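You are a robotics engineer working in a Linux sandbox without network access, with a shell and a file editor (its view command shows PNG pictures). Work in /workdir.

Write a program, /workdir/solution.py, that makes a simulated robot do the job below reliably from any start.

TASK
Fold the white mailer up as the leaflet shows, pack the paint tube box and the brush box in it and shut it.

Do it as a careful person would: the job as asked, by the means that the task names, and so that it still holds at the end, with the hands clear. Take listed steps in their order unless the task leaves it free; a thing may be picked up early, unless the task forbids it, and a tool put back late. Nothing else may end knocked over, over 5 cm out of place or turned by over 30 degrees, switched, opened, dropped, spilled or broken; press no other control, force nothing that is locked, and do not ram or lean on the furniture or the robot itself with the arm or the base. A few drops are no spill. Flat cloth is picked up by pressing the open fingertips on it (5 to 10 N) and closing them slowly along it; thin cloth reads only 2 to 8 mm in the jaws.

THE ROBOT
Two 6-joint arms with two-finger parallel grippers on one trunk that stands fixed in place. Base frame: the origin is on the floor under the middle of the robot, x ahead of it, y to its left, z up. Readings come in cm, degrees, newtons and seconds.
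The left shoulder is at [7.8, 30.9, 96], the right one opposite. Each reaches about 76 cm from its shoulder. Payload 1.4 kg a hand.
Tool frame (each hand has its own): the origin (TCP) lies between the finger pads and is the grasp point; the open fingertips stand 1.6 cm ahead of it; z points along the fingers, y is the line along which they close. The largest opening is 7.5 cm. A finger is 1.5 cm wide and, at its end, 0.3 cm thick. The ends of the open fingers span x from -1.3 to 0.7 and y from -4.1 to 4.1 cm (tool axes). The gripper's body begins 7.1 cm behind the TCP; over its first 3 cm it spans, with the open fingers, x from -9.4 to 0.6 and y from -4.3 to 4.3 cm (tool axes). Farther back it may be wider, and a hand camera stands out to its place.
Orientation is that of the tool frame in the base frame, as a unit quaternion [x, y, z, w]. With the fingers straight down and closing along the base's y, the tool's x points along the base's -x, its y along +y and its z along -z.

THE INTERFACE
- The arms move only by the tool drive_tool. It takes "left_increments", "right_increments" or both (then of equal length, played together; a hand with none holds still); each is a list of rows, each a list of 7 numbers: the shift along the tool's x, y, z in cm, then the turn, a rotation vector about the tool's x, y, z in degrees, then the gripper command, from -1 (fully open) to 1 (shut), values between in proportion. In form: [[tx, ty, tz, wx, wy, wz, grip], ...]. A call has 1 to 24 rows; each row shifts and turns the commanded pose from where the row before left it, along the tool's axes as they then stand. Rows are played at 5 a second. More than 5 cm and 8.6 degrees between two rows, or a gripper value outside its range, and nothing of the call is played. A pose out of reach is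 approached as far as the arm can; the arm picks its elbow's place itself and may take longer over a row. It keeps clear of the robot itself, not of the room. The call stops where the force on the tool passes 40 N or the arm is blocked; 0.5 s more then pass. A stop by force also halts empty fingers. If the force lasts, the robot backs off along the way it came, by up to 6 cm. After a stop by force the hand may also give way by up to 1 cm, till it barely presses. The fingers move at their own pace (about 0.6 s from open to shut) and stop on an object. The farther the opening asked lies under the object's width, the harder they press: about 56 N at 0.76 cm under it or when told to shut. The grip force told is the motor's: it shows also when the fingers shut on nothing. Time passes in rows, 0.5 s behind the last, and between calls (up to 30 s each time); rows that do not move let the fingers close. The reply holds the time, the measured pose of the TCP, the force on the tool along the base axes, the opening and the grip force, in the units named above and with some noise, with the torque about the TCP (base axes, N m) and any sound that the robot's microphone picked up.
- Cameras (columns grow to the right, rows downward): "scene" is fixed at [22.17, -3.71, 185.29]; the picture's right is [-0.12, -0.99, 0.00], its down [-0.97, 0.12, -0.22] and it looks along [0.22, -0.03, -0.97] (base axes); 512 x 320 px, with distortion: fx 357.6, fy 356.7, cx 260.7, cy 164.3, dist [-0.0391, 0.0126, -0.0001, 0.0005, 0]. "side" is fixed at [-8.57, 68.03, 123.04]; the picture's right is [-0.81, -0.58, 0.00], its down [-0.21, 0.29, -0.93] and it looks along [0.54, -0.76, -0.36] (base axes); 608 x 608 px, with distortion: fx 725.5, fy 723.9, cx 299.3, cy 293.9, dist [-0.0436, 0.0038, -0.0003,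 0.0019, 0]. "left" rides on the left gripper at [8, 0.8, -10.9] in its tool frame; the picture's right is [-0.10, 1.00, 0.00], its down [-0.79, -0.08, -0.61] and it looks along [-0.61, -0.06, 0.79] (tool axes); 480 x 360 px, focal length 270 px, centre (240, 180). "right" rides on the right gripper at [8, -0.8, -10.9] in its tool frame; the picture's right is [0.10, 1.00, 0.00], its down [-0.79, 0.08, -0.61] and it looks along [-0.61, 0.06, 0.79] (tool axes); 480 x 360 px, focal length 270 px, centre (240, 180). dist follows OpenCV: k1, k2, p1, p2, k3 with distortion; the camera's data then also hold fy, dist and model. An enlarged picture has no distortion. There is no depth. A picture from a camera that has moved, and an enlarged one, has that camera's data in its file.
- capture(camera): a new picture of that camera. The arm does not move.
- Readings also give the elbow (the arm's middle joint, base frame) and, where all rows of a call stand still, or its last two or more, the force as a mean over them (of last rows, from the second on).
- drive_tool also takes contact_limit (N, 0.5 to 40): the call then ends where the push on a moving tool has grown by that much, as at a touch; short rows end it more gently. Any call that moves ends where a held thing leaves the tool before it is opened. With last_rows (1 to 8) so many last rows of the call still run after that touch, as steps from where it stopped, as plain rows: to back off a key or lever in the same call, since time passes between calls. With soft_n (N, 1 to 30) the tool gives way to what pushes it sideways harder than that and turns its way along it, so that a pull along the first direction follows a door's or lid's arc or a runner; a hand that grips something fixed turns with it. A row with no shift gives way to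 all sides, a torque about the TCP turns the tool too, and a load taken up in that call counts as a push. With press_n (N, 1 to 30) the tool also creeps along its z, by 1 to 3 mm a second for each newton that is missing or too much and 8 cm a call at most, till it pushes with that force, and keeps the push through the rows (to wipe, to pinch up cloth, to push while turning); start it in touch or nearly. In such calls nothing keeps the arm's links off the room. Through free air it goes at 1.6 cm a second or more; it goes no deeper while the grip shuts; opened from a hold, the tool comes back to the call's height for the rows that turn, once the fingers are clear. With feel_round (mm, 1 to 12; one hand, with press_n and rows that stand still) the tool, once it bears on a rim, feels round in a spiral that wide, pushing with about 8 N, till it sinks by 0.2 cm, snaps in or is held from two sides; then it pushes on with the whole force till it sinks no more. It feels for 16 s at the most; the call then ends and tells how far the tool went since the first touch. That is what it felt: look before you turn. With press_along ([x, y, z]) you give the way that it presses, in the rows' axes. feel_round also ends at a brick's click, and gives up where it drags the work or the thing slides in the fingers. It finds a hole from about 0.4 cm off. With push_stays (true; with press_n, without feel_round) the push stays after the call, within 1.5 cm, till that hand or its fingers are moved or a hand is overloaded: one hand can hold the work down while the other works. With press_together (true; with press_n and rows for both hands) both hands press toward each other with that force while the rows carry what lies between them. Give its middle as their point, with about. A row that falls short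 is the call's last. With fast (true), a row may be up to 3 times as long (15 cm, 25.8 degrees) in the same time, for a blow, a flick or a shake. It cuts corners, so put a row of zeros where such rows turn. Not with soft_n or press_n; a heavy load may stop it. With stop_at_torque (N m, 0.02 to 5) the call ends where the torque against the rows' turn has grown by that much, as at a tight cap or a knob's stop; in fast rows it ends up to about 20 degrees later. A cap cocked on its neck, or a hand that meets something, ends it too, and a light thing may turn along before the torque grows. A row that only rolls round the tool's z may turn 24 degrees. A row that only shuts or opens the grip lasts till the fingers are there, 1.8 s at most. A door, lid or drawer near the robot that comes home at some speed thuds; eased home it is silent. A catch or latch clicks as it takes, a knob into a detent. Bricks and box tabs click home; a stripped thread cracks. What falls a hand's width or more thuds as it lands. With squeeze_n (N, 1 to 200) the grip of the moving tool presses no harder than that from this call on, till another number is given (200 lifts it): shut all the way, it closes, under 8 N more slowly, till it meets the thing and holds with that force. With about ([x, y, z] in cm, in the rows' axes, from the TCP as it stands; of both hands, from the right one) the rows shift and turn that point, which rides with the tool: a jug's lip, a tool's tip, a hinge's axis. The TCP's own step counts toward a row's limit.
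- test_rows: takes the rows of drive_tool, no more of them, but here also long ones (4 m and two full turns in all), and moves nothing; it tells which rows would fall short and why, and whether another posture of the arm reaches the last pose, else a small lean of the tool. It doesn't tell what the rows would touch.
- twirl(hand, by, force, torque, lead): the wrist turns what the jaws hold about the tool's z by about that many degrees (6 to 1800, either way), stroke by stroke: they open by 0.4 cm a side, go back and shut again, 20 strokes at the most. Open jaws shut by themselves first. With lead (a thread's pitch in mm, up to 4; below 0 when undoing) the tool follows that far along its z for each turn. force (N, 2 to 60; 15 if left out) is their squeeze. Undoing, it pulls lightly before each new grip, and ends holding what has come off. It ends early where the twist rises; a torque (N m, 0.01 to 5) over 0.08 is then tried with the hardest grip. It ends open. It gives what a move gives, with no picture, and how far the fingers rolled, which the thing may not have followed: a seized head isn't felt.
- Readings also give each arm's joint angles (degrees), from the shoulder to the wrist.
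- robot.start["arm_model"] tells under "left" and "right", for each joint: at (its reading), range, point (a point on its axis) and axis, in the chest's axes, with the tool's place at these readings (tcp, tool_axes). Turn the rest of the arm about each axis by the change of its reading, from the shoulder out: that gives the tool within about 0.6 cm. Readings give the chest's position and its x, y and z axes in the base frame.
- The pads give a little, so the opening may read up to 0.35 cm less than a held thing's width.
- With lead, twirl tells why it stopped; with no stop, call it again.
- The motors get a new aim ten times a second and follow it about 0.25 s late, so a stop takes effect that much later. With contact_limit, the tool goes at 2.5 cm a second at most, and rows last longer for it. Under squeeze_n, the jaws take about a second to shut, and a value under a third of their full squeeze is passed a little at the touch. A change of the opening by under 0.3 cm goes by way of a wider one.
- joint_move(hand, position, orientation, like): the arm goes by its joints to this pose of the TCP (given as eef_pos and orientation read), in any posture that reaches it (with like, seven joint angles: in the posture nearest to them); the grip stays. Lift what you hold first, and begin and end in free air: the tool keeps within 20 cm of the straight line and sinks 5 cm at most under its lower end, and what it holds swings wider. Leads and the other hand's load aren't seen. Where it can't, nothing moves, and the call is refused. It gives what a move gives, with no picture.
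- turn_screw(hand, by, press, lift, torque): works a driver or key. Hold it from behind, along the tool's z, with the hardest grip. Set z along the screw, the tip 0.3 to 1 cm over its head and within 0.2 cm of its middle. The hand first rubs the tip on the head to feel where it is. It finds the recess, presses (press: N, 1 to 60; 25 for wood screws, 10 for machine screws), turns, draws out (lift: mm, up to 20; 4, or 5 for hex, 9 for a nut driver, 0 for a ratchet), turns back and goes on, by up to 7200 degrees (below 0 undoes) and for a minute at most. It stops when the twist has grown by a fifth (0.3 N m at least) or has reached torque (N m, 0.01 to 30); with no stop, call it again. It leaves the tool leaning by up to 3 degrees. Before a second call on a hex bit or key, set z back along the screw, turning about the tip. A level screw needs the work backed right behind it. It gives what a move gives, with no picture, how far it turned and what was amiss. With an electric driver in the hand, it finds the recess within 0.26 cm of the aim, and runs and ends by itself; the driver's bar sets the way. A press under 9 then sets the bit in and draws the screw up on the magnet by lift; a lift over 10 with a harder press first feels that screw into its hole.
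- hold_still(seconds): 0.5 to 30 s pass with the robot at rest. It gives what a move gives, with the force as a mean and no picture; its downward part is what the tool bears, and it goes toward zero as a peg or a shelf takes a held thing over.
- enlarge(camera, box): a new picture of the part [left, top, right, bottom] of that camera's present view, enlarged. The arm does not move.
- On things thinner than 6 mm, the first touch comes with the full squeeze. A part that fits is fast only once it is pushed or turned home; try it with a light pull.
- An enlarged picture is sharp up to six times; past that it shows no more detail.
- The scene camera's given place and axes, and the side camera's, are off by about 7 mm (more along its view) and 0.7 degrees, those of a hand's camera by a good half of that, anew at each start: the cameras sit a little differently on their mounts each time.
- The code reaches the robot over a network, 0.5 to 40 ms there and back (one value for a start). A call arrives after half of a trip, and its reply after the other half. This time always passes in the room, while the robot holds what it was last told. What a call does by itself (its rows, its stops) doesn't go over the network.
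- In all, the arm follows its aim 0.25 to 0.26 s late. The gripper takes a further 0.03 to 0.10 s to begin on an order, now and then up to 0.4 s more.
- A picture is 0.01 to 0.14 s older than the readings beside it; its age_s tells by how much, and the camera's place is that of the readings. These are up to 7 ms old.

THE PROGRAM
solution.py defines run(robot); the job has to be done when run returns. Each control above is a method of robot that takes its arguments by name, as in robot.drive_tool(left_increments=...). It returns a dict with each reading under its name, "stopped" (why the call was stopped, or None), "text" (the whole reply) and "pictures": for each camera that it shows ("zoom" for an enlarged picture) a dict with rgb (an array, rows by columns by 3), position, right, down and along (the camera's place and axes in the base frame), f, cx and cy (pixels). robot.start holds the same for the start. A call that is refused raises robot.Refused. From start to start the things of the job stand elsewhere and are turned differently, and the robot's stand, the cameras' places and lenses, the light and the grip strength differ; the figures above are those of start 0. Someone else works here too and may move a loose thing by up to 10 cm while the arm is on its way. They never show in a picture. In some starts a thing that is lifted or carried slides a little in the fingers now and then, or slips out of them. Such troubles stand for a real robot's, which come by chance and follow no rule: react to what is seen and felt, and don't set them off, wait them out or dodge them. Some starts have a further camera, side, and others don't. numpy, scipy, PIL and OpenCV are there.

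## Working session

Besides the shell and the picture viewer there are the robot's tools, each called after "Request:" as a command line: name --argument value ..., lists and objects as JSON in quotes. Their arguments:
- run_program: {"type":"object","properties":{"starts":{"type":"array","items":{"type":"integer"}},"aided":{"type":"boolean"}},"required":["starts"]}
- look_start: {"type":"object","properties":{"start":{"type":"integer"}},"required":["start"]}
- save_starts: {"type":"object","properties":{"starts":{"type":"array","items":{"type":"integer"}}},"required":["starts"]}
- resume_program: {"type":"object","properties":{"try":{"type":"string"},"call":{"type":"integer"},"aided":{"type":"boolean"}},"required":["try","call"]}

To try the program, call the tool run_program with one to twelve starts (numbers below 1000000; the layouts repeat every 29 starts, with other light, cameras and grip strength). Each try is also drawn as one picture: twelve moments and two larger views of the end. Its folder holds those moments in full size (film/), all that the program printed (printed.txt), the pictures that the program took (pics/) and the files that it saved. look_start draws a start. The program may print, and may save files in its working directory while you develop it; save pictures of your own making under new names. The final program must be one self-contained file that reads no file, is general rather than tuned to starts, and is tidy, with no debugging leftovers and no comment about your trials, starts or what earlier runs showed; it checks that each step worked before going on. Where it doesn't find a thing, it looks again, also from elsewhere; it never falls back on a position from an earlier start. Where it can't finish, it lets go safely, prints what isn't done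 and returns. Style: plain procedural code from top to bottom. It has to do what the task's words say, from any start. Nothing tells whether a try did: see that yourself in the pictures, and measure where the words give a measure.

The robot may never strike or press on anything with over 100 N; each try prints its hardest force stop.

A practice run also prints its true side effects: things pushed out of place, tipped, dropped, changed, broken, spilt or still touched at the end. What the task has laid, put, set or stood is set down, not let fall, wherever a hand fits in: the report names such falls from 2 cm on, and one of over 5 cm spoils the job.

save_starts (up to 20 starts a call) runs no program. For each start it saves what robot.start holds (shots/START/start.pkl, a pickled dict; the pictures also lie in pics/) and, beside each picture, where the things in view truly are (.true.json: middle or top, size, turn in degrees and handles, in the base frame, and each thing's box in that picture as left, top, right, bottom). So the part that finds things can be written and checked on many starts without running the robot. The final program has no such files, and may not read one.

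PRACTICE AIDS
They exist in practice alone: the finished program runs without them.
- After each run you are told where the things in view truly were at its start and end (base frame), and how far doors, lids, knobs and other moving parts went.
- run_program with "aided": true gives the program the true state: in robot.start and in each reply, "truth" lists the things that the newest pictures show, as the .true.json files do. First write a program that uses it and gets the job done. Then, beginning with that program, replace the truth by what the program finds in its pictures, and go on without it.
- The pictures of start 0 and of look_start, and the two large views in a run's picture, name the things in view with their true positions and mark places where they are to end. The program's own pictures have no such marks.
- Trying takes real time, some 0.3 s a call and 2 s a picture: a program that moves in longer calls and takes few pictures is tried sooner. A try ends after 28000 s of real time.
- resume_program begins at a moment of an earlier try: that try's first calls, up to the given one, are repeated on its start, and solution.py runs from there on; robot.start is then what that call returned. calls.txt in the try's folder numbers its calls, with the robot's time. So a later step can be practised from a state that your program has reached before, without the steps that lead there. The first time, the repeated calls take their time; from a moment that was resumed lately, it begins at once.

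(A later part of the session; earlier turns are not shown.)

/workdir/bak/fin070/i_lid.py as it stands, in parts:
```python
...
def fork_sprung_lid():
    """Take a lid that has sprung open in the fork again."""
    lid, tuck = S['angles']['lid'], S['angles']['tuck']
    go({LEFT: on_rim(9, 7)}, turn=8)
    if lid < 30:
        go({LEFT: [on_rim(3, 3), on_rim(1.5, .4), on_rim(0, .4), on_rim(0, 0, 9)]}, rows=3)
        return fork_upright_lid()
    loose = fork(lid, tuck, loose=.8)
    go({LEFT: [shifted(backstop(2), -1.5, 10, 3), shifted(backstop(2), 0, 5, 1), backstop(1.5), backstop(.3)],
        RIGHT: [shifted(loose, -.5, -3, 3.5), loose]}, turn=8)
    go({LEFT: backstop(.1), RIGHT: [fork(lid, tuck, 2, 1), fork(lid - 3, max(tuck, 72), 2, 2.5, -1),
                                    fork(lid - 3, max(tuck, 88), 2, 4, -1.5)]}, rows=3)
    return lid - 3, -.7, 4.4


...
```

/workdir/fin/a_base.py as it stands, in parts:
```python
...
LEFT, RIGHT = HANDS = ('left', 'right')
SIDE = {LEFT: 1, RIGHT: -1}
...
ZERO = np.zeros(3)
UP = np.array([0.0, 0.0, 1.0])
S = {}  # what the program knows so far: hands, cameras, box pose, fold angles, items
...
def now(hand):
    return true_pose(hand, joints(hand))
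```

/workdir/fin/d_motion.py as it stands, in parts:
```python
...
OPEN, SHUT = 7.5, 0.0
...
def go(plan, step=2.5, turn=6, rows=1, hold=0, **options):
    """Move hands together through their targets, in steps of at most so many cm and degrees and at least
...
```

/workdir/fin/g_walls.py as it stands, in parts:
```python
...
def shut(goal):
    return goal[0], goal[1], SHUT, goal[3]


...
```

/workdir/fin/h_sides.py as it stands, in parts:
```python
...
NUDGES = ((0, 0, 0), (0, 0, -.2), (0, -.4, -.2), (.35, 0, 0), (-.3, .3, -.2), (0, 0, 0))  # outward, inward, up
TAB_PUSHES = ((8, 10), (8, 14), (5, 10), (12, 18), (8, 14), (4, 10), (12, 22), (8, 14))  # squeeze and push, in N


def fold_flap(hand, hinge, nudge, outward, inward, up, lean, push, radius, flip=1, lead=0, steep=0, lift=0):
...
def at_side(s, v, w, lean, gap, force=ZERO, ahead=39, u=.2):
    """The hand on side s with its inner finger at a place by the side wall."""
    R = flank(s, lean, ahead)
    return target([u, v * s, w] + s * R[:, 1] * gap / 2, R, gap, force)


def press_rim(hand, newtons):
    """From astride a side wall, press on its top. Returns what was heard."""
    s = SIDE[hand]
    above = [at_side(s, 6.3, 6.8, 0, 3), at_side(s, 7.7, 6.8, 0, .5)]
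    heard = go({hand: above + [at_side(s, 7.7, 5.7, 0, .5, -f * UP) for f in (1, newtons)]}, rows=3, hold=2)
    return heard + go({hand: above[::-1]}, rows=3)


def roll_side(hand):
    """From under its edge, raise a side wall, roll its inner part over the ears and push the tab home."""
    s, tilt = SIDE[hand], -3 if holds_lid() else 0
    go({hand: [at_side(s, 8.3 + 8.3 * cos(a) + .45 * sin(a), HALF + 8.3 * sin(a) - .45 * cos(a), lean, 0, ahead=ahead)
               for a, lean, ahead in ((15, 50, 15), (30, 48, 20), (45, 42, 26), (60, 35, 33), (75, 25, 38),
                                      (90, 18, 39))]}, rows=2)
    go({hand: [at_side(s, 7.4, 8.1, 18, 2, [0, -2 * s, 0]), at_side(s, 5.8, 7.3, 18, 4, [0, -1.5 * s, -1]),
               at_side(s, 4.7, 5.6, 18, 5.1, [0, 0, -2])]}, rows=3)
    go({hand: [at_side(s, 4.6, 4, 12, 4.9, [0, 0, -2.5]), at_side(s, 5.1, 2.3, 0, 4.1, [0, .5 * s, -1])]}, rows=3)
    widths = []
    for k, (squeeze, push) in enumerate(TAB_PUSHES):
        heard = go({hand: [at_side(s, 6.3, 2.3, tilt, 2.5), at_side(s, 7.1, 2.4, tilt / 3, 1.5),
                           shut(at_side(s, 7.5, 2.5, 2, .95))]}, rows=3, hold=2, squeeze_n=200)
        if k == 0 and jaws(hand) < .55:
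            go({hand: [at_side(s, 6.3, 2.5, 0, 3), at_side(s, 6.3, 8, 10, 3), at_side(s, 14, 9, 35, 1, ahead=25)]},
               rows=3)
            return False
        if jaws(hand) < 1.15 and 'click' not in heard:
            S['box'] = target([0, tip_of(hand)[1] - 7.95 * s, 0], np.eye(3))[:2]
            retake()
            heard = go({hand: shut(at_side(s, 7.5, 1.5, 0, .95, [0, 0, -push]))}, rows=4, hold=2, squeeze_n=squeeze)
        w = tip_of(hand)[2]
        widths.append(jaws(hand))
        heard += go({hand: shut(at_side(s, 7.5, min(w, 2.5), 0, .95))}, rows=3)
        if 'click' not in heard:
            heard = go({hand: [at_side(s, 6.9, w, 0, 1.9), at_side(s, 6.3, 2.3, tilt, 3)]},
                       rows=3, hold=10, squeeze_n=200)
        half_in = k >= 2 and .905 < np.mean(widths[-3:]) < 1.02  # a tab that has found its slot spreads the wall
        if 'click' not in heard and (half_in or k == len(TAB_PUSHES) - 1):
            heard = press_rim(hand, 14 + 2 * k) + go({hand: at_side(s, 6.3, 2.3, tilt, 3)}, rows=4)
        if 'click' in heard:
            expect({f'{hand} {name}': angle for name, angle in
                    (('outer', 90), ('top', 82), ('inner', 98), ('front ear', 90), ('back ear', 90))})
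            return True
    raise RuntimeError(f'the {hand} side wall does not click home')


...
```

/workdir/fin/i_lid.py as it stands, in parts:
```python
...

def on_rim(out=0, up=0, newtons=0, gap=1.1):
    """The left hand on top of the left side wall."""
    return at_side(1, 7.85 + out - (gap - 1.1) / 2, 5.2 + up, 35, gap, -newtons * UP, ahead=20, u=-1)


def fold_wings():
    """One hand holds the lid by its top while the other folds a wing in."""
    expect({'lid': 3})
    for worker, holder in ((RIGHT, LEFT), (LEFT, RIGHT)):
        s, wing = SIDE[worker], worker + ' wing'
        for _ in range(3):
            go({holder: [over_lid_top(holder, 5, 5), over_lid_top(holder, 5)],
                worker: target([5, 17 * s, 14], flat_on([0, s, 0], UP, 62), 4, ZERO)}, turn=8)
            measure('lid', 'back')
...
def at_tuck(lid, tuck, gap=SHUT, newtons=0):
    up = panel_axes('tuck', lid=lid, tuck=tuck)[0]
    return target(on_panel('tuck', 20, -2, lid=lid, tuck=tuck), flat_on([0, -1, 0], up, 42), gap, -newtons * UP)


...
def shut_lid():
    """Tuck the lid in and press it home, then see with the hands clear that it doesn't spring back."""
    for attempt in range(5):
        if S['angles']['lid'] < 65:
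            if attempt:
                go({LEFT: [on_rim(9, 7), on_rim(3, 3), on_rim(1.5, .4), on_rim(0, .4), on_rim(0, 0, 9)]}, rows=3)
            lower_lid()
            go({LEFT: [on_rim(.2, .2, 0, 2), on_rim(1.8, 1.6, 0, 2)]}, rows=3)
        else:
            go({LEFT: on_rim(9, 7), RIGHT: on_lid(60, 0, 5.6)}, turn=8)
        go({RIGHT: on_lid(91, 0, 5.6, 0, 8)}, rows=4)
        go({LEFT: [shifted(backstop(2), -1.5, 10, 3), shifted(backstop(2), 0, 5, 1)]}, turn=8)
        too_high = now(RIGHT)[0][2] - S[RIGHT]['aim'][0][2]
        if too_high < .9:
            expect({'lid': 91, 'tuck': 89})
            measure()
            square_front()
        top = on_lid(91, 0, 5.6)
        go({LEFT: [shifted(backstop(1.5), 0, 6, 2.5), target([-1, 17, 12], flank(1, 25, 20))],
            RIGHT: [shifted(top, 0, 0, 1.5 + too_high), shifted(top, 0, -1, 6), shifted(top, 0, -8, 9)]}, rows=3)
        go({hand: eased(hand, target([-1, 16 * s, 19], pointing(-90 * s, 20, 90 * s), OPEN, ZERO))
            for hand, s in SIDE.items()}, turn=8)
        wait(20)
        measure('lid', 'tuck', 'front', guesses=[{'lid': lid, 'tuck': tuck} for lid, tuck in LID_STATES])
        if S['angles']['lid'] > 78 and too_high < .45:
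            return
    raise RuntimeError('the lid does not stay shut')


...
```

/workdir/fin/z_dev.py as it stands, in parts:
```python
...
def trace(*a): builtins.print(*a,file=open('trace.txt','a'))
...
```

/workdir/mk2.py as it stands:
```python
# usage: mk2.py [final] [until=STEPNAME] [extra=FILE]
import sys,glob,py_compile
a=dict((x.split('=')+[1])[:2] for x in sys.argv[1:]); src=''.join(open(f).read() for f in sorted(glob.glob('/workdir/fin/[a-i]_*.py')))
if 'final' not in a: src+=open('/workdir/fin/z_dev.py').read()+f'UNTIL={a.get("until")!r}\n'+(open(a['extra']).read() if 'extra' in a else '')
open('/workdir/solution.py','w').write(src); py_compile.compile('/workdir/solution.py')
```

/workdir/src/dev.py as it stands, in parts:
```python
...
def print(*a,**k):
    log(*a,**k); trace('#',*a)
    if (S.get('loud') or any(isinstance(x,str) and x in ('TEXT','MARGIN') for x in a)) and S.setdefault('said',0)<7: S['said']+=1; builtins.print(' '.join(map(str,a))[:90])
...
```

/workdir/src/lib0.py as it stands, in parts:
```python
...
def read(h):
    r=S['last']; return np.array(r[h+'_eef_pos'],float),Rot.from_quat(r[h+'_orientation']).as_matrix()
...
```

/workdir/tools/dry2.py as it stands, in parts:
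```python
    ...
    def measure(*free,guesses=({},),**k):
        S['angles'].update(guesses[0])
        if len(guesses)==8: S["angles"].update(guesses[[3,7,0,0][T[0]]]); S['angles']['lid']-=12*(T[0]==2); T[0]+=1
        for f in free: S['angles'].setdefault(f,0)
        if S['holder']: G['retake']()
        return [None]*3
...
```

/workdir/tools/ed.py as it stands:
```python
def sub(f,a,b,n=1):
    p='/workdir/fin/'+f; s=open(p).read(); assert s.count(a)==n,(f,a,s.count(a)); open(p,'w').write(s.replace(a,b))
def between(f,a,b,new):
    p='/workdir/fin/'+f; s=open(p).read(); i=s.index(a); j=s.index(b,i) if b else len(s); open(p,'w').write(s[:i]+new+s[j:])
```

```bash
cd /workdir && for f in $(grep -l "press_rim" runs/0[67]*/trace.txt); do echo "== $f"; grep -B2 -A2 -E "^[0-9]+ press_rim:4" $f | grep -v '^--' | python3 -c "
import sys,re
for l in sys.stdin:
    if l.startswith('#'): print(l.strip()[:80]); continue
    m=re.match(r'(\d+) (\S+) l (.*) r (\[.*) \| (.*)',l)
    if not m: continue
    print(m[1],m[2],'L',re.sub(r'^\[.*?\] ','',m[3]),'R',re.sub(r'^\[.*?\] ','',m[4]),' '.join(re.findall(r'[LR](?:in|out|top)=\d+',m[5])))
" | head -6; done 2>&1 | cut -c1-190 | head -70; cat tools/rs.py
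```

```text
== runs/072_start60/trace.txt
148 roll_side:21 L e[ 0.9 -0.2  1. ] F[ 0  0 -1] g1.15 R e[-0.2 -0.4 -0.5] F[ 1  1 14] g0.21 Lin=96 Lout=90 Ltop=74
149 roll_side:23 L e[ 0.5 -0.7  0.9] F[-1  1  2] g3.01 R e[-0.2 -0.4 -0.5] F[ 1  1 12] g0.21 Lin=73 Lout=85 Ltop=66
150 press_rim:4 L e[-1.   0.2 -1.1] F[ 0 -1 16] g0.41 R e[-0.2 -0.4 -0.6] F[ 2  0 13] g0.21 Lin=63 Lout=48 Ltop=59
151 press_rim:5 L e[-0.1  0.  -0.1] F[-2  1  0] g3.05 R e[-0.2 -0.4 -0.5] F[ 1  2 13] g0.21 Lin=53 Lout=50 Ltop=49
152 roll_side:26 L e[ 1.  -0.1  2.3] F[-1  2  5] g3.07 R e[-0.2 -0.4 -0.5] F[ 0  2 15] g0.21 Lin=55 Lout=46 Ltop=65
155 roll_side:21 L e[ 2.  -1.   1.7] F[2 1 0] g0.00 R e[-0.3 -0.4 -0.5] F[ 1  1 12] g0.21 Lin=70 Lout=45 Ltop=54
== runs/072_start74/trace.txt
197 roll_side:23 L e[-0.4  0.1 -0.4] F[ 1  1 10] g0.91 R e[-0.2  0.3  0.1] F[0 0 0] g3.01 Lin=96 Lout=90 Ltop=85 Rin=103 Rout=90 Rtop=76
# 198 press_rim:4 TEXT ['heard: click']
198 press_rim:4 L e[-0.5  0.1 -0.5] F[ 3 -2  7] g0.91 R e[-0.7 -0.  -0.5] F[ 0  1 16] g0.44 Lin=96 Lout=89 Ltop=84 Rin=98 Rout=89 Rtop=81
199 press_rim:5 L e[-0.5  0.1 -0.5] F[ 2  1 11] g0.86 R e[-0.2  0.3  0. ] F[ 0 -1  0] g2.94 Lin=95 Lout=89 Ltop=86 Rin=98 Rout=89 Rtop=81
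200 roll_side:26 L e[-0.5  0.1 -0.5] F[ 1  1 10] g0.86 R e[-0.2  0.   0.1] F[0 0 0] g2.94 Lin=95 Lout=89 Ltop=86 Rin=98 Rout=89 Rtop=81
== runs/072_start76/trace.txt
155 roll_side:21 L e[-0.1  0.2 -0.4] F[-1  1 14] g0.18 R e[0.4 0.2 0.3] F[ 0  0 -2] g0.85 Rin=112 Rout=90 Rtop=68
156 roll_side:23 L e[-0.1  0.2 -0.4] F[ 1  0 14] g0.18 R e[0.4 0.6 0.4] F[-1 -1  0] g3.06 Rin=85 Rout=86 Rtop=64
157 press_rim:4 L e[-0.1  0.2 -0.4] F[ 1 -1 13] g0.18 R e[-0.6 -0.1 -0.6] F[-2  1 16] g0.48 Rin=73 Rout=51 Rtop=49
158 press_rim:5 L e[-0.1  0.2 -0.4] F[ 1  0 13] g0.18 R e[-0.   0.  -0.3] F[-1 -1  0] g2.96 Rin=64 Rout=50 Rtop=48
159 roll_side:26 L e[-0.1  0.3 -0.4] F[ 1  0 12] g0.18 R e[ 0.1 -0.3  2.4] F[-8 -4 14] g3.02 Rin=57 Rout=42 Rtop=66
162 roll_side:21 L e[-0.2  0.3 -0.4] F[ 0 -1 12] g0.18 R e[0.4 0.3 0.3] F[0 1 2] g0.03 Rin=64 Rout=24 Rtop=48
== runs/072_start89/trace.txt
199 roll_side:21 L e[-0.8 -0.1 -0.5] F[ 2 -1 10] g0.87 R e[0.2 0.  0.6] F[-2  0  4] g0.92 Lin=96 Lout=89 Ltop=84 Rin=107 Rout=90 Rtop=74
200 roll_side:23 L e[-0.8 -0.  -0.5] F[ 1  2 11] g0.87 R e[0.1 0.1 0.1] F[-1  0  0] g3.03 Lin=95 Lout=90 Ltop=86 Rin=104 Rout=90 Rtop=75
201 press_rim:4 L e[-0.9 -0.2 -0.5] F[ 4 -3  9] g0.91 R e[-0.7  0.  -0.9] F[ 1  2 15] g0.85 Lin=96 Lout=89 Ltop=84 Rin=104 Rout=90 Rtop=77
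202 press_rim:5 L e[-0.9 -0.1 -0.6] F[ 1  2 12] g0.86 R e[-0.1 -0.1 -0.5] F[0 0 0] g3.04 Lin=95 Lout=90 Ltop=86 Rin=104 Rout=90 Rtop=75
203 roll_side:26 L e[-0.9 -0.1 -0.6] F[ 1  1 12] g0.86 R e[-0.  -0.   0.1] F[1 0 0] g3.04 Lin=95 Lout=90 Ltop=86 Rin=104 Rout=90 Rtop=75
207 roll_side:23 L e[-0.9 -0.  -0.5] F[ 1  0 12] g0.87 R e[-0.   0.1 -0.2] F[ 1  1 -1] g3.01 Lin=95 Lout=90 Ltop=86 Rin=100 Rout=90 Rtop=79
== runs/073_start60/trace.txt
== runs/073_start74/trace.txt
== runs/073_start76/trace.txt
== runs/073_start89/trace.txt
== runs/074_start64/trace.txt
# 170 stays_in:3 sc 97/5 moved [-0.  0.] e [-0.3  1.2] 0.4 Rout 89(90) Rtop 76(7
# 171 press_rim:4 TEXT ['heard: click']
171 press_rim:4 L e[-0.1  0.3 -0.4] F[ 0 -1 12] g0.22 R e[-0.8  0.2 -0.4] F[-1 -1 20] g0.44 Rin=89 Rout=89 Rtop=91
172 press_rim:5 L e[-0.1  0.3 -0.4] F[-1  0 13] g0.22 R e[-0.2  0.3 -0.3] F[-1 -1  0] g3.03 Rin=89 Rout=89 Rtop=90
173 roll_side:28 L e[-0.1  0.3 -0.4] F[ 0  0 13] g0.22 R e[-0.3  0.2 -0.2] F[-2 -1  0] g3.03 Rin=89 Rout=89 Rtop=90
== runs/075_start60/trace.txt
210 roll_side:23 L e[-1.2 -0.  -0.4] F[ 0 -1 11] g0.94 R e[-0.1  0.1  0.5] F[-1  0  3] g0.96 Lin=97 Lout=89 Ltop=84 Rin=105 Rout=90 Rtop=75
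211 roll_side:25 L e[-1.2  0.  -0.4] F[ 1  1 11] g0.90 R e[-0.  -0.1  0.1] F[ 0  0 -1] g3.03 Lin=96 Lout=90 Ltop=84 Rin=104 Rout=90 Rtop=75
212 press_rim:4 L e[-1.3 -0.2 -0.5] F[ 3 -2  9] g0.96 R e[-1.1 -0.2 -1.2] F[ 2  3 16] g0.87 Lin=97 Lout=89 Ltop=83 Rin=103 Rout=90 Rtop=78
213 press_rim:5 L e[-1.3 -0.2 -0.5] F[ 1  1 10] g0.90 R e[-0.2 -0.2 -0.3] F[0 0 0] g2.95 Lin=96 Lout=90 Ltop=84 Rin=71 Rout=73 Rtop=48
214 roll_side:29 L e[-1.3  0.  -0.5] F[ 3 -3  9] g0.97 R e[0.6 0.2 3. ] F[-5 -2 11] g2.96 Lin=96 Lout=89 Ltop=84 Rin=74 Rout=78 Rtop=46
# 236 press_rim:4 TEXT ["right hand out of reach, approached as far as the arm c
import sys,re
# roll_side: front/back angle, then top/inner after each pinch (p), push (d), release (o); * = click
for d in sys.argv[1:]:
    rows=[]; click=''
    for l in open(d+'/trace.txt'):
        if 'click' in l: click='*'
        if l.startswith('#') and 'fold_side:15' in l: rows.append([' '.join(re.findall(r'\((\S+)\)',l))])
        m=re.match(r'\d+ roll_side:(\d+) (.*)\|(.*)@(\S+) (\S+) y(\S+) t(\d+)',l)
        if m and int(m[1])>=8 and (m[1]!='21' or click):
            T=dict(x.split('=') for x in m[3].split()); w='L' if float(m[5])<0 else 'R'
            rows[-1].append({'8':'','10':'p','19':'d','21':'r','23':'o'}.get(m[1],m[1])+'%s/%s'%(T.get(w+'top'),T.get(w+'in'))+('t'+m[7] if m[1]=='8' else '')+click)
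        if m: click=''
    print(d[5:].replace('_start',':'),' || '.join(' '.join(r[:12]) for r in rows))
```

```bash
cd /workdir && grep -n -A8 "^def flank\|^def flat_on\|^def pointing\|^def held\|^def arm_hulls" fin/*.py | cut -d- -f3- | cut -c1-150; cat > tools/rs.py <<'E'
import sys,re
# roll_side: front/back angle; first pinch: hand error u,w; then top/inner after each push; * = click
for d in sys.argv[1:]:
    rows=[]; click=''; prev=None
    for l in open(d+'/trace.txt'):
        if 'click' in l: click='*'
        if l.startswith('#') and 'fold_side:1' in l and ' sc ' in l: rows.append([' '.join(re.findall(r'\((\S+)\)',l))]); n=0
        m=re.match(r'\d+ (roll_side|press_rim|roll_over|push_tab):(\d+) l (.*) r (\[.*)\|(.*)@(\S+) (\S+) y(\S+) t(\d+)',l)
        if m:
            n+=1
            T=dict(x.split('=') for x in m[5].split()); w='L' if float(m[7])<0 else 'R'; h=m[3] if w=='L' else m[4]
            e=re.search(r'e\[(.*?)\]',h)[1].split(); F=re.search(r'F\[(.*?)\]',h)[1].split(); g=float(h.split('g')[-1])
            if n==4: rows[-1].append('%s e%s,%s g%.2f %s/%s'%(w,e[0],e[2],g,T.get(w+'top'),T.get(w+'in'))+click)
            elif n>4 and (int(F[2])>5 or click): rows[-1].append(('P' if m[1]=='press_rim' else 'd')+'%s/%s'%(T.get(w+'top'),T.get(w+'in'))+click)
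            click=''
    print(d[5:].replace('_start',':'),' || '.join(' '.join(r[:7]) for r in rows))
E
python3 tools/rs.py runs/075_* runs/072_* runs/071_*
```

```text
fin/a_base.py:57:def pointing(azimuth, tilt, x_azimuth):
    """Tool axes: fingers down, the tool's x toward x_azimuth, then tips tilted toward azimuth."""
    down = frame(-UP, x=[cos(x_azimuth), sin(x_azimuth), 0])
    return rot(np.array([sin(azimuth), -cos(azimuth), 0]) * tilt) @ down


# ---------------------------------------------------------------- the arms

TIP = np.array([0.0, 0.0, 1.45])  # the fingers' end in the tool frame

fin/c_views.py:59:def arm_hulls(hand, q, gap, margin, camera=True):
    """Point sets whose hulls hold an arm and its gripper, with a margin round the fingers."""
    tip, R = true_pose(hand, q)
    inner, camera_at = gap / 2 - margin, np.array([8.7, .8 * SIDE[hand], -12])
    levels = [(1.45 + margin, -.6, .3), (-.85, -2.6, .6), (-4, -5.5, 1.9), (-6, -9.4, 2.3), (-7.1, -9.4, 2.3)]
    slices = [block((x - margin, .7 + margin), (inner, inner + thick + 2 * margin), [z]) for z, x, thick in levels]
    parts = [np.vstack(pair) * [1, s, 1] for pair in zip(slices, slices[1:]) for s in (1, -1)]
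    parts.append(block((-9.4 - margin, .8 + margin), (-4.3 - margin, 4.3 + margin), (-9 - 3 * margin, -6.8)))
    if not camera:

fin/g_walls.py:42:def flank(s, lean, ahead):
    """Tool axes that close across the box, with the fingers leant inward from side s, and ahead."""
    return pointing(-90 * s, lean, 180) @ rot([0, -ahead, 0])


fin/g_walls.py:47:def flat_on(outward, up, lean, flip=1):
    """Tool axes with the fingers in a panel's plane, coming from above and leant from outward."""
    outward, up = np.array(outward, float), np.array(up, float)
    return frame(-sin(lean) * outward - cos(lean) * up, x=flip * (cos(lean) * outward - sin(lean) * up))


fin/g_walls.py:53:def held(rise=0, force=ZERO):
    """The holding hand's target where it took hold of the mailer."""
    return shifted(target(*S['grip'], SHUT, force), 0, 0, rise)


# ---------------------------------------------------------------- back wall and lid

def pad(s, v, w, lean=8, ahead=-3, yaw=15, gap=3, inward=0, down=0, u=2.8):
    """The hand on side s with the corner of its outer finger at a place by the blank's side flap."""
075:103 84 84 L e0.4,0.6 g0.86 68/112 d82/99* || 85 86 R e-0.,0.2 g0.91 72/108 d81/100*
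075:60 81 85 L e0.9,1. g0.96 73/100 d70/102 d83/98* || 80 86 R e0.2,0.2 g0.90 67/113 d70/110 d73/108 d75/106 P78/103 d46/74
075:76 82 84 R e0.4,0.4 g0.87 68/112 d81/99* || 82 86 L e0.3,0.3 g0.87 69/111 d78/103 d80/101*
075:87 85 84 L e0.5,0.5 g0.88 67/113 d69/111 d85/95* || 85 86 R e0.2,0.2 g0.87 68/112 d81/100*
075:88 85 84 R e0.5,0.5 g0.86 67/113 d83/98* || 84 86 L e0.1,0.1 g0.90 70/110 d81/100*
075:91 83 82 L e0.4,0.4 g0.85 66/114 d68/112 d66/113 d82/98* || 86 84 R e-0.,-0.1 g0.89 69/111 d80/100*
075:92 84 84 R e0.3,0.3 g0.84 67/113 d86/94* || 85 84 L e0.2,-0.1 g0.85 70/110 d81/99*
075:93 86 83 R e0.5,0.5 g0.84 66/114 d86/95* d86/95 || 85 84 L e0.2,0.1 g0.89 69/111 d81/99*
075:94 85 84 R e0.6,0.4 g0.86 68/112 d80/100* || 86 85 L e0.3,0. g0.88 70/110 d81/100*
075:95 85 84 R e0.3,0.4 g0.86 67/113 d82/99* || 86 86 L e0.2,-0. g0.88 71/109 d80/101*
075:96 85 83 R e0.6,0.5 g0.85 67/113 d80/100* || 86 85 L e-0.1,-0.3 g0.88 70/110 d72/108 d80/100*
075:97 85 84 L e0.3,0.4 g0.88 67/113 d68/112 d85/95* || 88 87 R e0.2,0. g0.89 68/112 d80/101*
072:59 83 85 R e0.5,0.4 g0.85 66/114 d86/94* || 84 86 L e0.2,-0. g0.86 71/109 d80/101*
072:60 83 85 L e0.9,1. g1.10 77/93 d74/96 P59/63 d54/71 P39/46 d40/46
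072:67 84 84 R e0.3,0.5 g0.83 67/113 d82/98* || 85 85 L e0.1,-0. g0.88 69/111 d80/100*
072:69 83 83 R e0.4,0.4 g0.85 66/114 d80/100* || 83 85 L e0.,-0. g0.88 68/112 d80/101*
072:72 81 83 R e0.4,0.4 g0.85 67/113 d81/99* || 82 83 L e0.,-0.2 g0.86 68/112 d80/100*
072:74 84 84 L e0.9,0.7 g0.92 70/110 d82/99* || 81 85 R e-0.1,-0.1 g0.87 70/110 d74/106 P81/98*
072:75 84 85 R e0.4,0.6 g0.86 67/113 d81/99* || 86 87 L e0.2,0.2 g0.90 71/109 d81/99*
072:76 84 86 R e0.5,0.3 g0.88 67/113 d68/112 P49/73 d66/57 d48/64 P42/58
072:77 83 85 L e0.4,0.3 g0.87 66/114 d84/96* || 82 87 R e0.1,-0. g0.86 68/112 d80/100*
072:87 84 84 L e0.3,0.4 g0.85 67/113 d82/98* || 85 86 R e0.2,0.2 g0.89 70/110 d81/99*
072:89 85 83 L e0.5,0.6 g0.86 69/111 d81/100* || 86 85 R e0.3,0.2 g0.90 68/112 d73/107 P77/104 d77/103 d79/101 P80/100*
072:90 86 82 L e0.6,0.4 g0.87 65/114 d80/101* || 85 83 R e0.3,0.2 g0.86 69/111 d80/100*
071:59 81 84 R e0.3,0.4 g0.85 67/113 d81/99* || 81 86 L e0.1,0.1 g0.87 69/111 d76/104 d81/100*
071:60 81 85 L e0.8,0.8 g0.86 66/114 d82/99* || 80 87 R e0.1,-0. g0.85 68/112 d70/110 d79/102 d78/102 d80/101*
071:62 83 84 L e0.5,0.3 g0.85 65/115 d81/100* || 84 84 R e0.3,0.1 g0.90 69/111 d70/110 d81/100*
071:66 82 84 R e0.4,0.3 g0.87 67/113 d80/100* || 83 87 L e0.2,0.2 g0.85 68/112 d80/100*
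071:67 79 83 R e0.4,0.3 g0.86 66/114 d76/104 d82/99* || 79 87 L e0.3,0.1 g0.90 68/112 d72/109 d67/113 d73/107 d79/101 d78/102
071:68 81 84 L e0.3,0.4 g0.89 66/114 d81/99* || 83 87 R e0.2,-0. g0.87 69/111 d77/104 d80/100*
071:69 80 83 R e0.4,0.5 g0.88 64/116 d65/115 d82/98* || 81 84 L e0.1,-0. g0.88 68/112 d69/111 d78/103 d78/102 d80/101*
071:70 82 84 R e0.4,0.3 g0.84 65/114 d83/98* || 83 85 L e0.1,0. g0.88 70/110 d81/99*
071:71 82 83 L e0.3,0.7 g0.86 66/114 d80/100* || 84 86 R e0.2,-0. g0.86 70/110 d81/100*
071:73 81 84 R e0.5,0.5 g0.84 67/113 d81/99* || 82 83 L e0.4,-0. g0.85 69/111 d80/100*
071:74 77 85 L e0.3,0.4 g0.90 65/115 d68/112 d80/100* || 78 86 R e0.2,-0.1 g0.87 68/112 d70/110 d74/106 d75/105 d78/103 d77/103
071:75 81 84 R e0.3,0.4 g0.86 67/113 d80/100* || 83 84 L e0.3,0.1 g0.88 69/111 d81/100*
```

```bash
cd /workdir && sed -n '/^def lid_at/,$p' fin/g_walls.py; grep -h "crease_front:" runs/075_*/log.txt | cut -c1-130
```

```text
def lid_at(wall, lid, force=ZERO, rise=0):
    """The holding hand on the lid, with back wall and lid at these angles to the table."""
    goal = turned(held(0, force), [4.4, 0, 5.02], [0, 90 - lid, 0])
    return shifted(goal, *(on_wall(BACK, 4.87, wall, 0) - [4.4, 0, 5.02 - rise]))


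def hold_down(wall=88, lid=88, newtons=14, inward=0):
    return lid_at(wall, lid, [-newtons * cos(wall), -inward * S['side'], -newtons])


def take_lid():
    """With the floor pinned, lift the lid upright from below and take hold of it."""
    s, holder, worker = roles()

    def lifting(angle, v=5.3, gap=5, lift=0, drop=0):
        return under_lid(s, angle, 14.7, v, gap, 50, 15 * max(0, 1 - (angle - 10) / 40), lift, drop)

    expect({'back': 14})
    for v in (4.2, 3.6, 3.2, 3.6):
        go({holder: shifted(lifting(S['angles']['back'] - 4), 0, 7 * s, 6)}, hold=3)
        measure('back')
        low = max(10, S['angles']['back'] - 4)
        go({holder: [shifted(lifting(low, drop=.3), 0, 5 * s, 0), lifting(low, drop=.3)]})
        go({holder: [lifting(a, v, max(3, 5 - .035 * (a - low)), 1.5) for a in np.linspace(low + 5, 88, 10)]})
        closing = [under_lid(s, 90, 11.2, 1.5, gap, 55, lift=1.5) for gap in (3, 2, 1, .3)]
        go({holder: [under_lid(s, 90, 13, 4, 3, 52, lift=1.5), closing[0]]}, step=.7)
        go({holder: closing[1:3] + [shut(closing[3])]}, rows=2, hold=2)
        S['grip'] = np.array([4.4, *tip_of(holder)[1:]]), pose_in_box(S[holder]['aim'])[1]
        if jaws(holder) > .1 and S['box'][0][0] < 36:
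            go({holder: lid_at(62, 62)})
            go({worker: floor_pin(s, 1.6)}, rows=3)
            set_box(36.5, 2 * s, 0)
            go({holder: lid_at(62, 62, rise=.3), worker: floor_pin(s, 1.6)}, step=1.5)
            go({holder: lid_at(62, 62), worker: floor_pin(s, .25, 10)}, rows=5)
            go({holder: lid_at(90, 90, [-1.5, 0, 0])})
        if jaws(holder) > .1:
            S['holder'] = holder
            expect({'back': 88})
            measure()
            return
        go({holder: [under_lid(s, 60, 11.2, 1.5, 1, 55), under_lid(s, 40, 12, 14, 1, 55)]})
        expect({'back': 30})
        measure('back', guesses=[{'back': a} for a in (30, 14, 46)])
    raise RuntimeError('the lid cannot be raised')


def retake_lid():
    """Let the upright lid go and take it anew where it belongs."""
    s, holder, _ = roles()
    for _ in range(3):
        loose = (*now(holder), 3.5, ZERO)
        go({holder: (None, None, None, ZERO)}, rows=2)
        if jaws(holder) > .1:
            go({holder: loose}, rows=3)
        else:
            go({holder: [backed_off(loose, 7, SHUT), backed_off(loose, 7, 6)]})
        S['holder'] = None
        measure('back', 'lid')
        wall = S['angles']['back']
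        S['grip'] = np.array([4.4, 1.5 * s, 11.2]), pose_in_box(under_lid(s, 90, 11.2, 1.5, 0, 55))[1]
        goal = lid_at(wall, np.clip(wall + S['angles']['lid'], 70, 105))
        go({holder: (*goal[:2], None, ZERO)}, rows=3)
        go({holder: [backed_off(goal, 0, 1.5), goal]}, rows=2, hold=1)
        if jaws(holder) > .1:
            S['holder'] = holder
            return
    raise RuntimeError('the lid cannot be held')


def hold_slid():
    holder = roles()[1]
    return jaws(holder) < .1 or abs(now(holder)[0][2] - S[holder]['aim'][0][2]) > .8


def set_station(s, least):
    """Plan the mailer to stand on the holding hand's side, where the working hand has room."""
    set_box(max(np.clip(S['home'][0] + 8, least, 41), S['edge'] + 7), 9 * s, 10 * s)


def crease_back():
    """Fold the back wall far over, so that it stays upright, and take the mailer to its working place."""
    s, holder, worker = roles()
    go({holder: lid_at(90, 90, [-2, 0, -7])}, rows=3)
    go({worker: [floor_pin(s, 1), target([-3, -12 * s, 8]),
                 target([-2, -20 * s, 14], pointing(90 * s, 40, -90 * s), OPEN)]})
    for wall, lid in ((110, 105), (130, 120), (150, 128), (168, 130)):
        force = (3 + (wall - 110) * .06) * wall_swing(BACK, wall) - (6 - (wall - 110) * .08) * wall_up(BACK, wall)
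        go({holder: lid_at(wall, lid, force)}, rows=5)
    go({holder: (None, None, None, S[holder]['force'] - 2.5 * UP)}, rows=3)
    wait(30)
    go({holder: [lid_at(130, 110), lid_at(95, 92)]}, rows=3)
    expect({'back': 85, 'lid': 0})
    for _ in range(3):
        go({holder: lid_at(90, 90, rise=1.5)})
        set_station(s, 38.5)
        station = S['box'][0]
        go({holder: [lid_at(90, 90, rise=1.5), lid_at(88, 88)],
            worker: target([-2, -18 * s, 11], pointing(90 * s, 42, -90 * s))})
        retake_lid()
        if np.linalg.norm(S['box'][0] - station) < 3 and S['angles']['back'] > 70:
            return
    raise RuntimeError('the back wall does not stay up')


# ---------------------------------------------------------------- front wall

def at_front(s, angle, gap, inside=0, height=3):
    return target(on_wall(FRONT, height, angle, 3 * s, -inside), flat_on([0, s, 0], wall_up(FRONT, angle), 42),
                  gap, ZERO)


def take_front():
    """Lift the mailer so that the front wall hangs free, pinch it and bend it upright once."""
    s, holder, worker = roles()
    for _ in range(4):
        wall = np.clip(S['angles']['back'] - 5, 70, 84)
        wide = at_front(-s, 45, 6, 1.5)
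        go({holder: [lid_at(88, 88), lid_at(wall, wall - 6, rise=3.3)],
            worker: [shifted(wide, 0, -14 * s, 8), shifted(wide, 0, -12 * s, .5)]})
        go({worker: wide}, step=1.3)
        go({holder: [lid_at(wall, wall - 6, rise=z) for z in (2, 1, 0)] + [hold_down(newtons=3)],
            worker: [at_front(-s, 45, 5, 1), at_front(-s, 45, 3.5, .4), at_front(-s, 45, 1.5),
                     shut(at_front(-s, 45, .3))]}, rows=3, hold=3)
        if jaws(worker) > .1 and not hold_slid():
            go({holder: hold_down(), worker: [shut(at_front(-s, a, .3)) for a in (55, 65, 75, 85, 95, 100)]})
            go({worker: [shut(at_front(-s, 75, .3)), at_front(-s, 65, 3), at_front(-s, 65, 3, 0, 8)]}, rows=3)
            expect({'front': 41, 'back': 82})
            measure('front', 'back')
            return
        loose = at_front(-s, 45, 4)
        go({worker: [loose, shifted(loose, -1, -12 * s, 1), shifted(loose, 0, -14 * s, 8)]})
        retake_lid()
    raise RuntimeError('the front wall cannot be taken')


def behind_front(s, angle, push=0):
    """Shut fingers against the outside of the front wall."""
    if angle < 78:
        tip = on_wall(FRONT, 4.87, angle, 3 * s, .5) - 1.1 * wall_up(FRONT, 78)
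    else:
        tip = on_wall(FRONT, 3.9, angle, 3 * s, .4)
    return target(tip, flat_on([0, s, 0], wall_up(FRONT, 78), 32), SHUT, push * wall_swing(FRONT, max(angle - 8, 85)))


def crease_front():
    """Push the front wall far over, so that it stays upright."""
    s, holder, worker = roles()
    for _ in range(3):
        low, aim, push = S['angles']['front'], 90, 4
        go({holder: hold_down(), worker: [shifted(behind_front(-s, low), -1.2, 0, z) for z in (4, 0)]})
        go({worker: [behind_front(-s, a, 3) for a in np.linspace(low, 90, 4)]}, rows=2)
        for _ in range(12):
            u, _, w = tip_of(worker)
            angle = atan(w - HALF, -4.4 - u) % 360 + 6
            push = np.clip(push + .1 * (aim - angle), 2, 12)
            if angle > 143 or push > 9.5:
                break
            aim = min(angle + 15, 154)
            go({worker: behind_front(-s, aim, push)}, rows=2)
        wait(10)
        go({worker: [behind_front(-s, 130, 3), behind_front(-s, 100, 1), behind_front(-s, 70),
                     shifted(behind_front(-s, 70), 0, -3 * s, 5)]}, rows=3)
        expect({'front': 86, 'back': 88, 'left front ear': -10, 'right front ear': -10})
        measure('front', 'back', guesses=[{'front': a} for a in (86, 65, 45)])
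        if S['angles']['front'] > 72:
            return
    raise RuntimeError('the front wall does not stay up')


109 crease_front:19 sc 124/1 moved [ 0.1 -0.7] e [ 0.1 -0.9] -0.2 front 88(84) back 87(88) | back=88 front=84 @41.0 -8.8 y-11 t0
108 crease_front:19 sc 104/6 moved [ 0.1 -0. ] e [-0.7  0.2] -1.6 front 82(82) back 89(88) | back=88 front=82 @41.5 -9.0 y-10 t0
114 crease_front:19 sc 142/2 moved [ 0.2 -0. ] e [-0.3 -0.1] -0.2 front 86(84) back 86(86) | back=86 front=84 lid=3 @40.3 9.7 y12 
109 crease_front:19 sc 135/3 moved [ 0.1 -0.1] e [-0.7  0.2] 0.5 front 86(85) back 87(87) | back=87 front=85 @40.4 -9.6 y-11 t0
110 crease_front:19 sc 123/3 moved [0.2 0.2] e [0.2 0.1] -0.1 front 87(85) back 87(87) | back=87 front=85 @40.1 9.9 y12 t0
117 crease_front:19 sc 132/3 moved [0.2 0. ] e [-0.3  0.3] -1.0 front 86(84) back 85(85) | back=85 front=84 lid=4 @38.3 -9.4 y-10 
114 crease_front:19 sc 144/2 moved [0.2 0. ] e [ 0.2 -0. ] -0.5 front 87(85) back 85(85) | back=85 front=85 lid=4 @40.1 9.0 y11 t0
112 crease_front:19 sc 180/1 moved [ 0.2 -0. ] e [0.1 0.2] -0.2 front 87(86) back 83(84) | back=84 front=86 lid=6 Rfe=-8 @40.9 10.
121 crease_front:19 sc 139/4 moved [0.2 0. ] e [-0.4 -0.1] -0.9 front 87(85) back 87(88) | back=88 front=85 @38.2 9.3 y11 t0
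115 crease_front:19 sc 133/2 moved [0.2 0.2] e [-0.8  0. ] 0.1 front 90(85) back 87(87) | back=87 front=85 @40.6 9.3 y10 t0
110 crease_front:19 sc 159/3 moved [ 0.1 -0. ] e [-0.2  0.4] 1.2 front 88(85) back 86(86) | back=86 front=85 @40.5 8.6 y10 t0
114 crease_front:19 sc 144/4 moved [ 0.1 -0. ] e [ 0.1 -0.5] -0.9 front 88(85) back 89(89) | back=89 front=85 @39.8 -8.4 y-9 t0
```

```bash
cd /workdir && python3 - <<'E'
exec(open('/workdir/tools/ed.py').read())
between('h_sides.py','def press_rim(hand, newtons):','def roll_side(hand):','''def roll_in(hand, way):
    """After a way that brings the open fingers over a raised side wall, turn its inner part down."""
    s = SIDE[hand]
    go({hand: way + [at_side(s, 4.7, 5.6, 18, 5.1, [0, 0, -2])]}, rows=3)
    go({hand: [at_side(s, 4.6, 4, 12, 4.9, [0, 0, -2.5]), at_side(s, 5.1, 2.3, 0, 4.1, [0, .5 * s, -1])]}, rows=3)


def press_rim(hand, newtons):
    """From astride a side wall, press on its top and roll it in anew. Returns what was heard."""
    s = SIDE[hand]
    above = at_side(s, 7.8, 6.8, 0, SHUT, u=.8)
    pressing = [at_side(s, 7.8, 5.5, 0, SHUT, -force * UP, u=.8) for force in (1, newtons)]
    heard = go({hand: [at_side(s, 6.3, 6.8, 0, 3), above] + pressing}, rows=3, hold=2)
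    roll_in(hand, [pressing[0], above, at_side(s, 8.5, 10.5, 18, SHUT), at_side(s, 7.5, 11, 35, OPEN, ahead=33),
                   at_side(s, 7, 7, 35, OPEN, ahead=33), at_side(s, 4.7, 6.6, 26, 6.3)])
    return heard + go({hand: at_side(s, 6.3, 2.3, 0, 3)}, rows=3)


''')
sub('h_sides.py','''    go({hand: [at_side(s, 7.4, 8.1, 18, 2, [0, -2 * s, 0]), at_side(s, 5.8, 7.3, 18, 4, [0, -1.5 * s, -1]),
               at_side(s, 4.7, 5.6, 18, 5.1, [0, 0, -2])]}, rows=3)
    go({hand: [at_side(s, 4.6, 4, 12, 4.9, [0, 0, -2.5]), at_side(s, 5.1, 2.3, 0, 4.1, [0, .5 * s, -1])]}, rows=3)
    widths''','''    roll_in(hand, [at_side(s, 7.4, 8.1, 18, 2, [0, -2 * s, 0]), at_side(s, 5.8, 7.3, 18, 4, [0, -1.5 * s, -1])])
    widths''',1)
sub('h_sides.py','''            heard = go({hand: shut(at_side(s, 7.5, 1.5, 0, .95, [0, 0, -push]))}, rows=4, hold=2, squeeze_n=squeeze)''',
'''            heard = go({hand: shut(at_side(s, 7.5, 1.5, 0, .95, -push * UP, u=.6))}, rows=4, hold=2, squeeze_n=squeeze)''',1)
sub('h_sides.py','''        if 'click' not in heard and (half_in or k == len(TAB_PUSHES) - 1):
            heard = press_rim(hand, 14 + 2 * k) + go({hand: at_side(s, 6.3, 2.3, tilt, 3)}, rows=4)''','''        if 'click' not in heard and (half_in or k == FRESH_ROLL):
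            heard = press_rim(hand, 12 + 2 * k)''',1)
sub('h_sides.py','''# squeeze and push, in N
''','''# squeeze and push, in N
FRESH_ROLL = 4  # after this push, a wall that is still loose is rolled in anew
''',1)
sub('h_sides.py','u=1.3','u=1.9',2)
between('i_lid.py','def on_rim(','def fold_wings():','''def on_rim(out=0, up=0, newtons=0, gap=.9):
    """The left hand on top of the left side wall."""
    return at_side(1, 7.85 + out - (gap - .9) / 2, 5.1 + up, 35, gap, [0, -.1 * newtons, -newtons], ahead=20, u=-1)


def hold_rim():
    """Press the tray down by its left wall, and make sure that the hand stays on top of it."""
    def bears(way):
        go({LEFT: way}, rows=3)
        return S[LEFT]['aim'][0][2] - now(LEFT)[0][2] < .7

    for out in (0, -.3, .2, -.5):
        if bears([on_rim(3, 3), on_rim(1.5, .5), on_rim(out, .5), on_rim(out, 0, 4)]) and bears(on_rim(out, 0, 9)):
            return
        go({LEFT: [(*now(LEFT), 2, ZERO), on_rim(1.5, 1.5, 0, 2), on_rim(3, 3)]}, rows=4)
        measure()
    raise RuntimeError('the tray cannot be held down')


''')
sub('i_lid.py','''    for _ in range(3):
        lid, tuck = S['angles']['lid'], S['angles'].get('tuck', 0)
        go({LEFT: [on_rim(1.5, .4), on_rim(0, .4), on_rim(0, 0, 9)], RIGHT: at_tuck(lid, tuck, 5)}, rows=3)''','''    hold_rim()
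    for _ in range(3):
        lid, tuck = S['angles']['lid'], S['angles'].get('tuck', 0)
        go({RIGHT: at_tuck(lid, tuck, 5)}, rows=3)''',1)
sub('i_lid.py','''                go({LEFT: [on_rim(9, 7), on_rim(3, 3), on_rim(1.5, .4), on_rim(0, .4), on_rim(0, 0, 9)]}, rows=3)''','''                go({LEFT: on_rim(9, 7)}, turn=8)
                hold_rim()''',1)
E
cat tools/ed.py; sed -n '/^def roll_in/,/^def fold_side/p' fin/h_sides.py | head -30; grep -n "^def fold_wings\|^def on_rim" fin/i_lid.py
cat > /tmp/x1.py <<'E'
FRESH_ROLL=0
TAB_PUSHES=((1,0),)+TAB_PUSHES
E
python3 mk2.py extra=/tmp/x1.py && cat tools/dry2.py | head -40
```

```text
def sub(f,a,b,n=1):
    p='/workdir/fin/'+f; s=open(p).read(); assert s.count(a)==n,(f,a,s.count(a)); open(p,'w').write(s.replace(a,b))
def between(f,a,b,new):
    p='/workdir/fin/'+f; s=open(p).read(); i=s.index(a); j=s.index(b,i) if b else len(s); open(p,'w').write(s[:i]+new+s[j:])
def roll_in(hand, way):
    """After a way that brings the open fingers over a raised side wall, turn its inner part down."""
    s = SIDE[hand]
    go({hand: way + [at_side(s, 4.7, 5.6, 18, 5.1, [0, 0, -2])]}, rows=3)
    go({hand: [at_side(s, 4.6, 4, 12, 4.9, [0, 0, -2.5]), at_side(s, 5.1, 2.3, 0, 4.1, [0, .5 * s, -1])]}, rows=3)


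def press_rim(hand, newtons):
    """From astride a side wall, press on its top and roll it in anew. Returns what was heard."""
    s = SIDE[hand]
    above = at_side(s, 7.8, 6.8, 0, SHUT, u=.8)
    pressing = [at_side(s, 7.8, 5.5, 0, SHUT, -force * UP, u=.8) for force in (1, newtons)]
    heard = go({hand: [at_side(s, 6.3, 6.8, 0, 3), above] + pressing}, rows=3, hold=2)
    roll_in(hand, [pressing[0], above, at_side(s, 8.5, 10.5, 18, SHUT), at_side(s, 7.5, 11, 35, OPEN, ahead=33),
                   at_side(s, 7, 7, 35, OPEN, ahead=33), at_side(s, 4.7, 6.6, 26, 6.3)])
    return heard + go({hand: at_side(s, 6.3, 2.3, 0, 3)}, rows=3)


def roll_side(hand):
    """From under its edge, raise a side wall, roll its inner part over the ears and push the tab home."""
    s, tilt = SIDE[hand], -3 if holds_lid() else 0
    go({hand: [at_side(s, 8.3 + 8.3 * cos(a) + .45 * sin(a), HALF + 8.3 * sin(a) - .45 * cos(a), lean, 0, ahead=ahead)
               for a, lean, ahead in ((15, 50, 15), (30, 48, 20), (45, 42, 26), (60, 35, 33), (75, 25, 38),
                                      (90, 18, 39))]}, rows=2)
    roll_in(hand, [at_side(s, 7.4, 8.1, 18, 2, [0, -2 * s, 0]), at_side(s, 5.8, 7.3, 18, 4, [0, -1.5 * s, -1])])
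    widths = []
    for k, (squeeze, push) in enumerate(TAB_PUSHES):
        heard = go({hand: [at_side(s, 6.3, 2.3, tilt, 2.5), at_side(s, 7.1, 2.4, tilt / 3, 1.5),
                           shut(at_side(s, 7.5, 2.5, 2, .95))]}, rows=3, hold=2, squeeze_n=200)
        if k == 0 and jaws(hand) < .55:
15:def on_rim(out=0, up=0, newtons=0, gap=.9):
34:def fold_wings():
# kinematic dry run of the fin code over blank poses: least room per stage
import sys,glob,numpy as np,pickle
from scipy.spatial.transform import Rotation as Rot
src=''.join(open(f).read() for f in sorted(glob.glob('/workdir/fin/[a-i]_*.py')))
def dry(x,y,yaw,lim=1.5):
    G={}; exec(src,G); S=G['S']; HANDS=G['HANDS']; G['STIFFNESS']=np.full(6,1e9); G['LAG_UP']=G['LAG_DOWN']=np.zeros(6); out={}; T=[0]
    class F:
        class Refused(Exception): pass
        P={h:[np.array([28,22.*s,98]),G['pointing'](0,0,180),7.5] for h,s in G['SIDE'].items()}
        def reply(s):
            r={'stopped':None,'text':'click' if sys._getframe(3).f_code.co_name=='press_rim' else '','clock':0} if hasattr(s,'on') else {}; s.on=1
            for h,(p,R,g) in s.P.items(): r.update({h+'_eef_pos':p,h+'_orientation':Rot.from_matrix(R).as_quat(),h+'_finger_gap':max(g,.9)})
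            return r
        def drive_tool(s,**kw):
            f=sys._getframe(2); w='%s:%d'%(f.f_code.co_name,f.f_lineno-f.f_code.co_firstlineno)
            for h in HANDS:
                for r in kw.get(h+'_increments',[]):
                    r=np.array(r); p,R,g=s.P[h]; s.P[h]=[p+R@r[:3],R@G['rot'](r[3:6]),(1-r[6])*3.75]; p,R,g=s.P[h]
                    v=G['room'](h,(p+R@G['TIP'],R)); q,m=G['inverse'](h,p,R)
                    if v<lim and v<out.get(f.f_code.co_name,(99,))[0]: out[f.f_code.co_name]=(round(v,1),w,h[0],'joint' if abs(m/3-v)<1e-6 else 'trunk',q.round().astype(int).tolist() if abs(m/3-v)<1e-6 else G['links'](h,q)[0][2].round(1).tolist())
            return s.reply()
        def hold_still(s,**k): return s.reply()
    R=F(); S.update(robot=R,last=R.reply(),angles={},items={},tints={},holder=None,carrier=None,upset=False)
    for h in HANDS: S[h]={'errors':np.zeros(12),'mount':np.zeros(3),'gap':7.5}; G['resync'](h)
    G['set_box'](x,y,yaw); S['home']=S['box'][0]; S['edge']=min(33.5,x-8)
    def measure(*free,guesses=({},),**k):
        S['angles'].update(guesses[0])
        if len(guesses)==8: S["angles"].update(guesses[[3,7,0,0][T[0]]]); S['angles']['lid']-=12*(T[0]==2); T[0]+=1
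        for f in free: S['angles'].setdefault(f,0)
        if S['holder']: G['retake']()
        return [None]*3
    G.update(measure=measure,capture=lambda c:None,seated=lambda v:v,in_tray=lambda *a:True,offset_in_hand=lambda *a:np.zeros(3),item_in=lambda v,h:S['items'].get(h,(S['spots'][h],0,True)),place_in_tray=lambda v,h:np.array([2.,1,1]),holds_item=lambda h:True)
    S['overview']=None
    for n,f in G['STEPS'][1:]: f()
    G['let_go']()
    print((x,y,yaw),'first holder',HANDS[S['side']>0][0],*['\n    '+' '.join(map(str,v)) for v in out.values()])
if __name__=='__main__':
    for a in sys.argv[1:]: dry(*map(float,a.split(',')))
```

```bash
cd /workdir && export OMP_NUM_THREADS=1 && timeout 500 python3 tools/dry2.py 49,8,-21 32,-2,-20
```

```text
(49.0, 8.0, -21.0) first holder r
(32.0, -2.0, -20.0) first holder l
```

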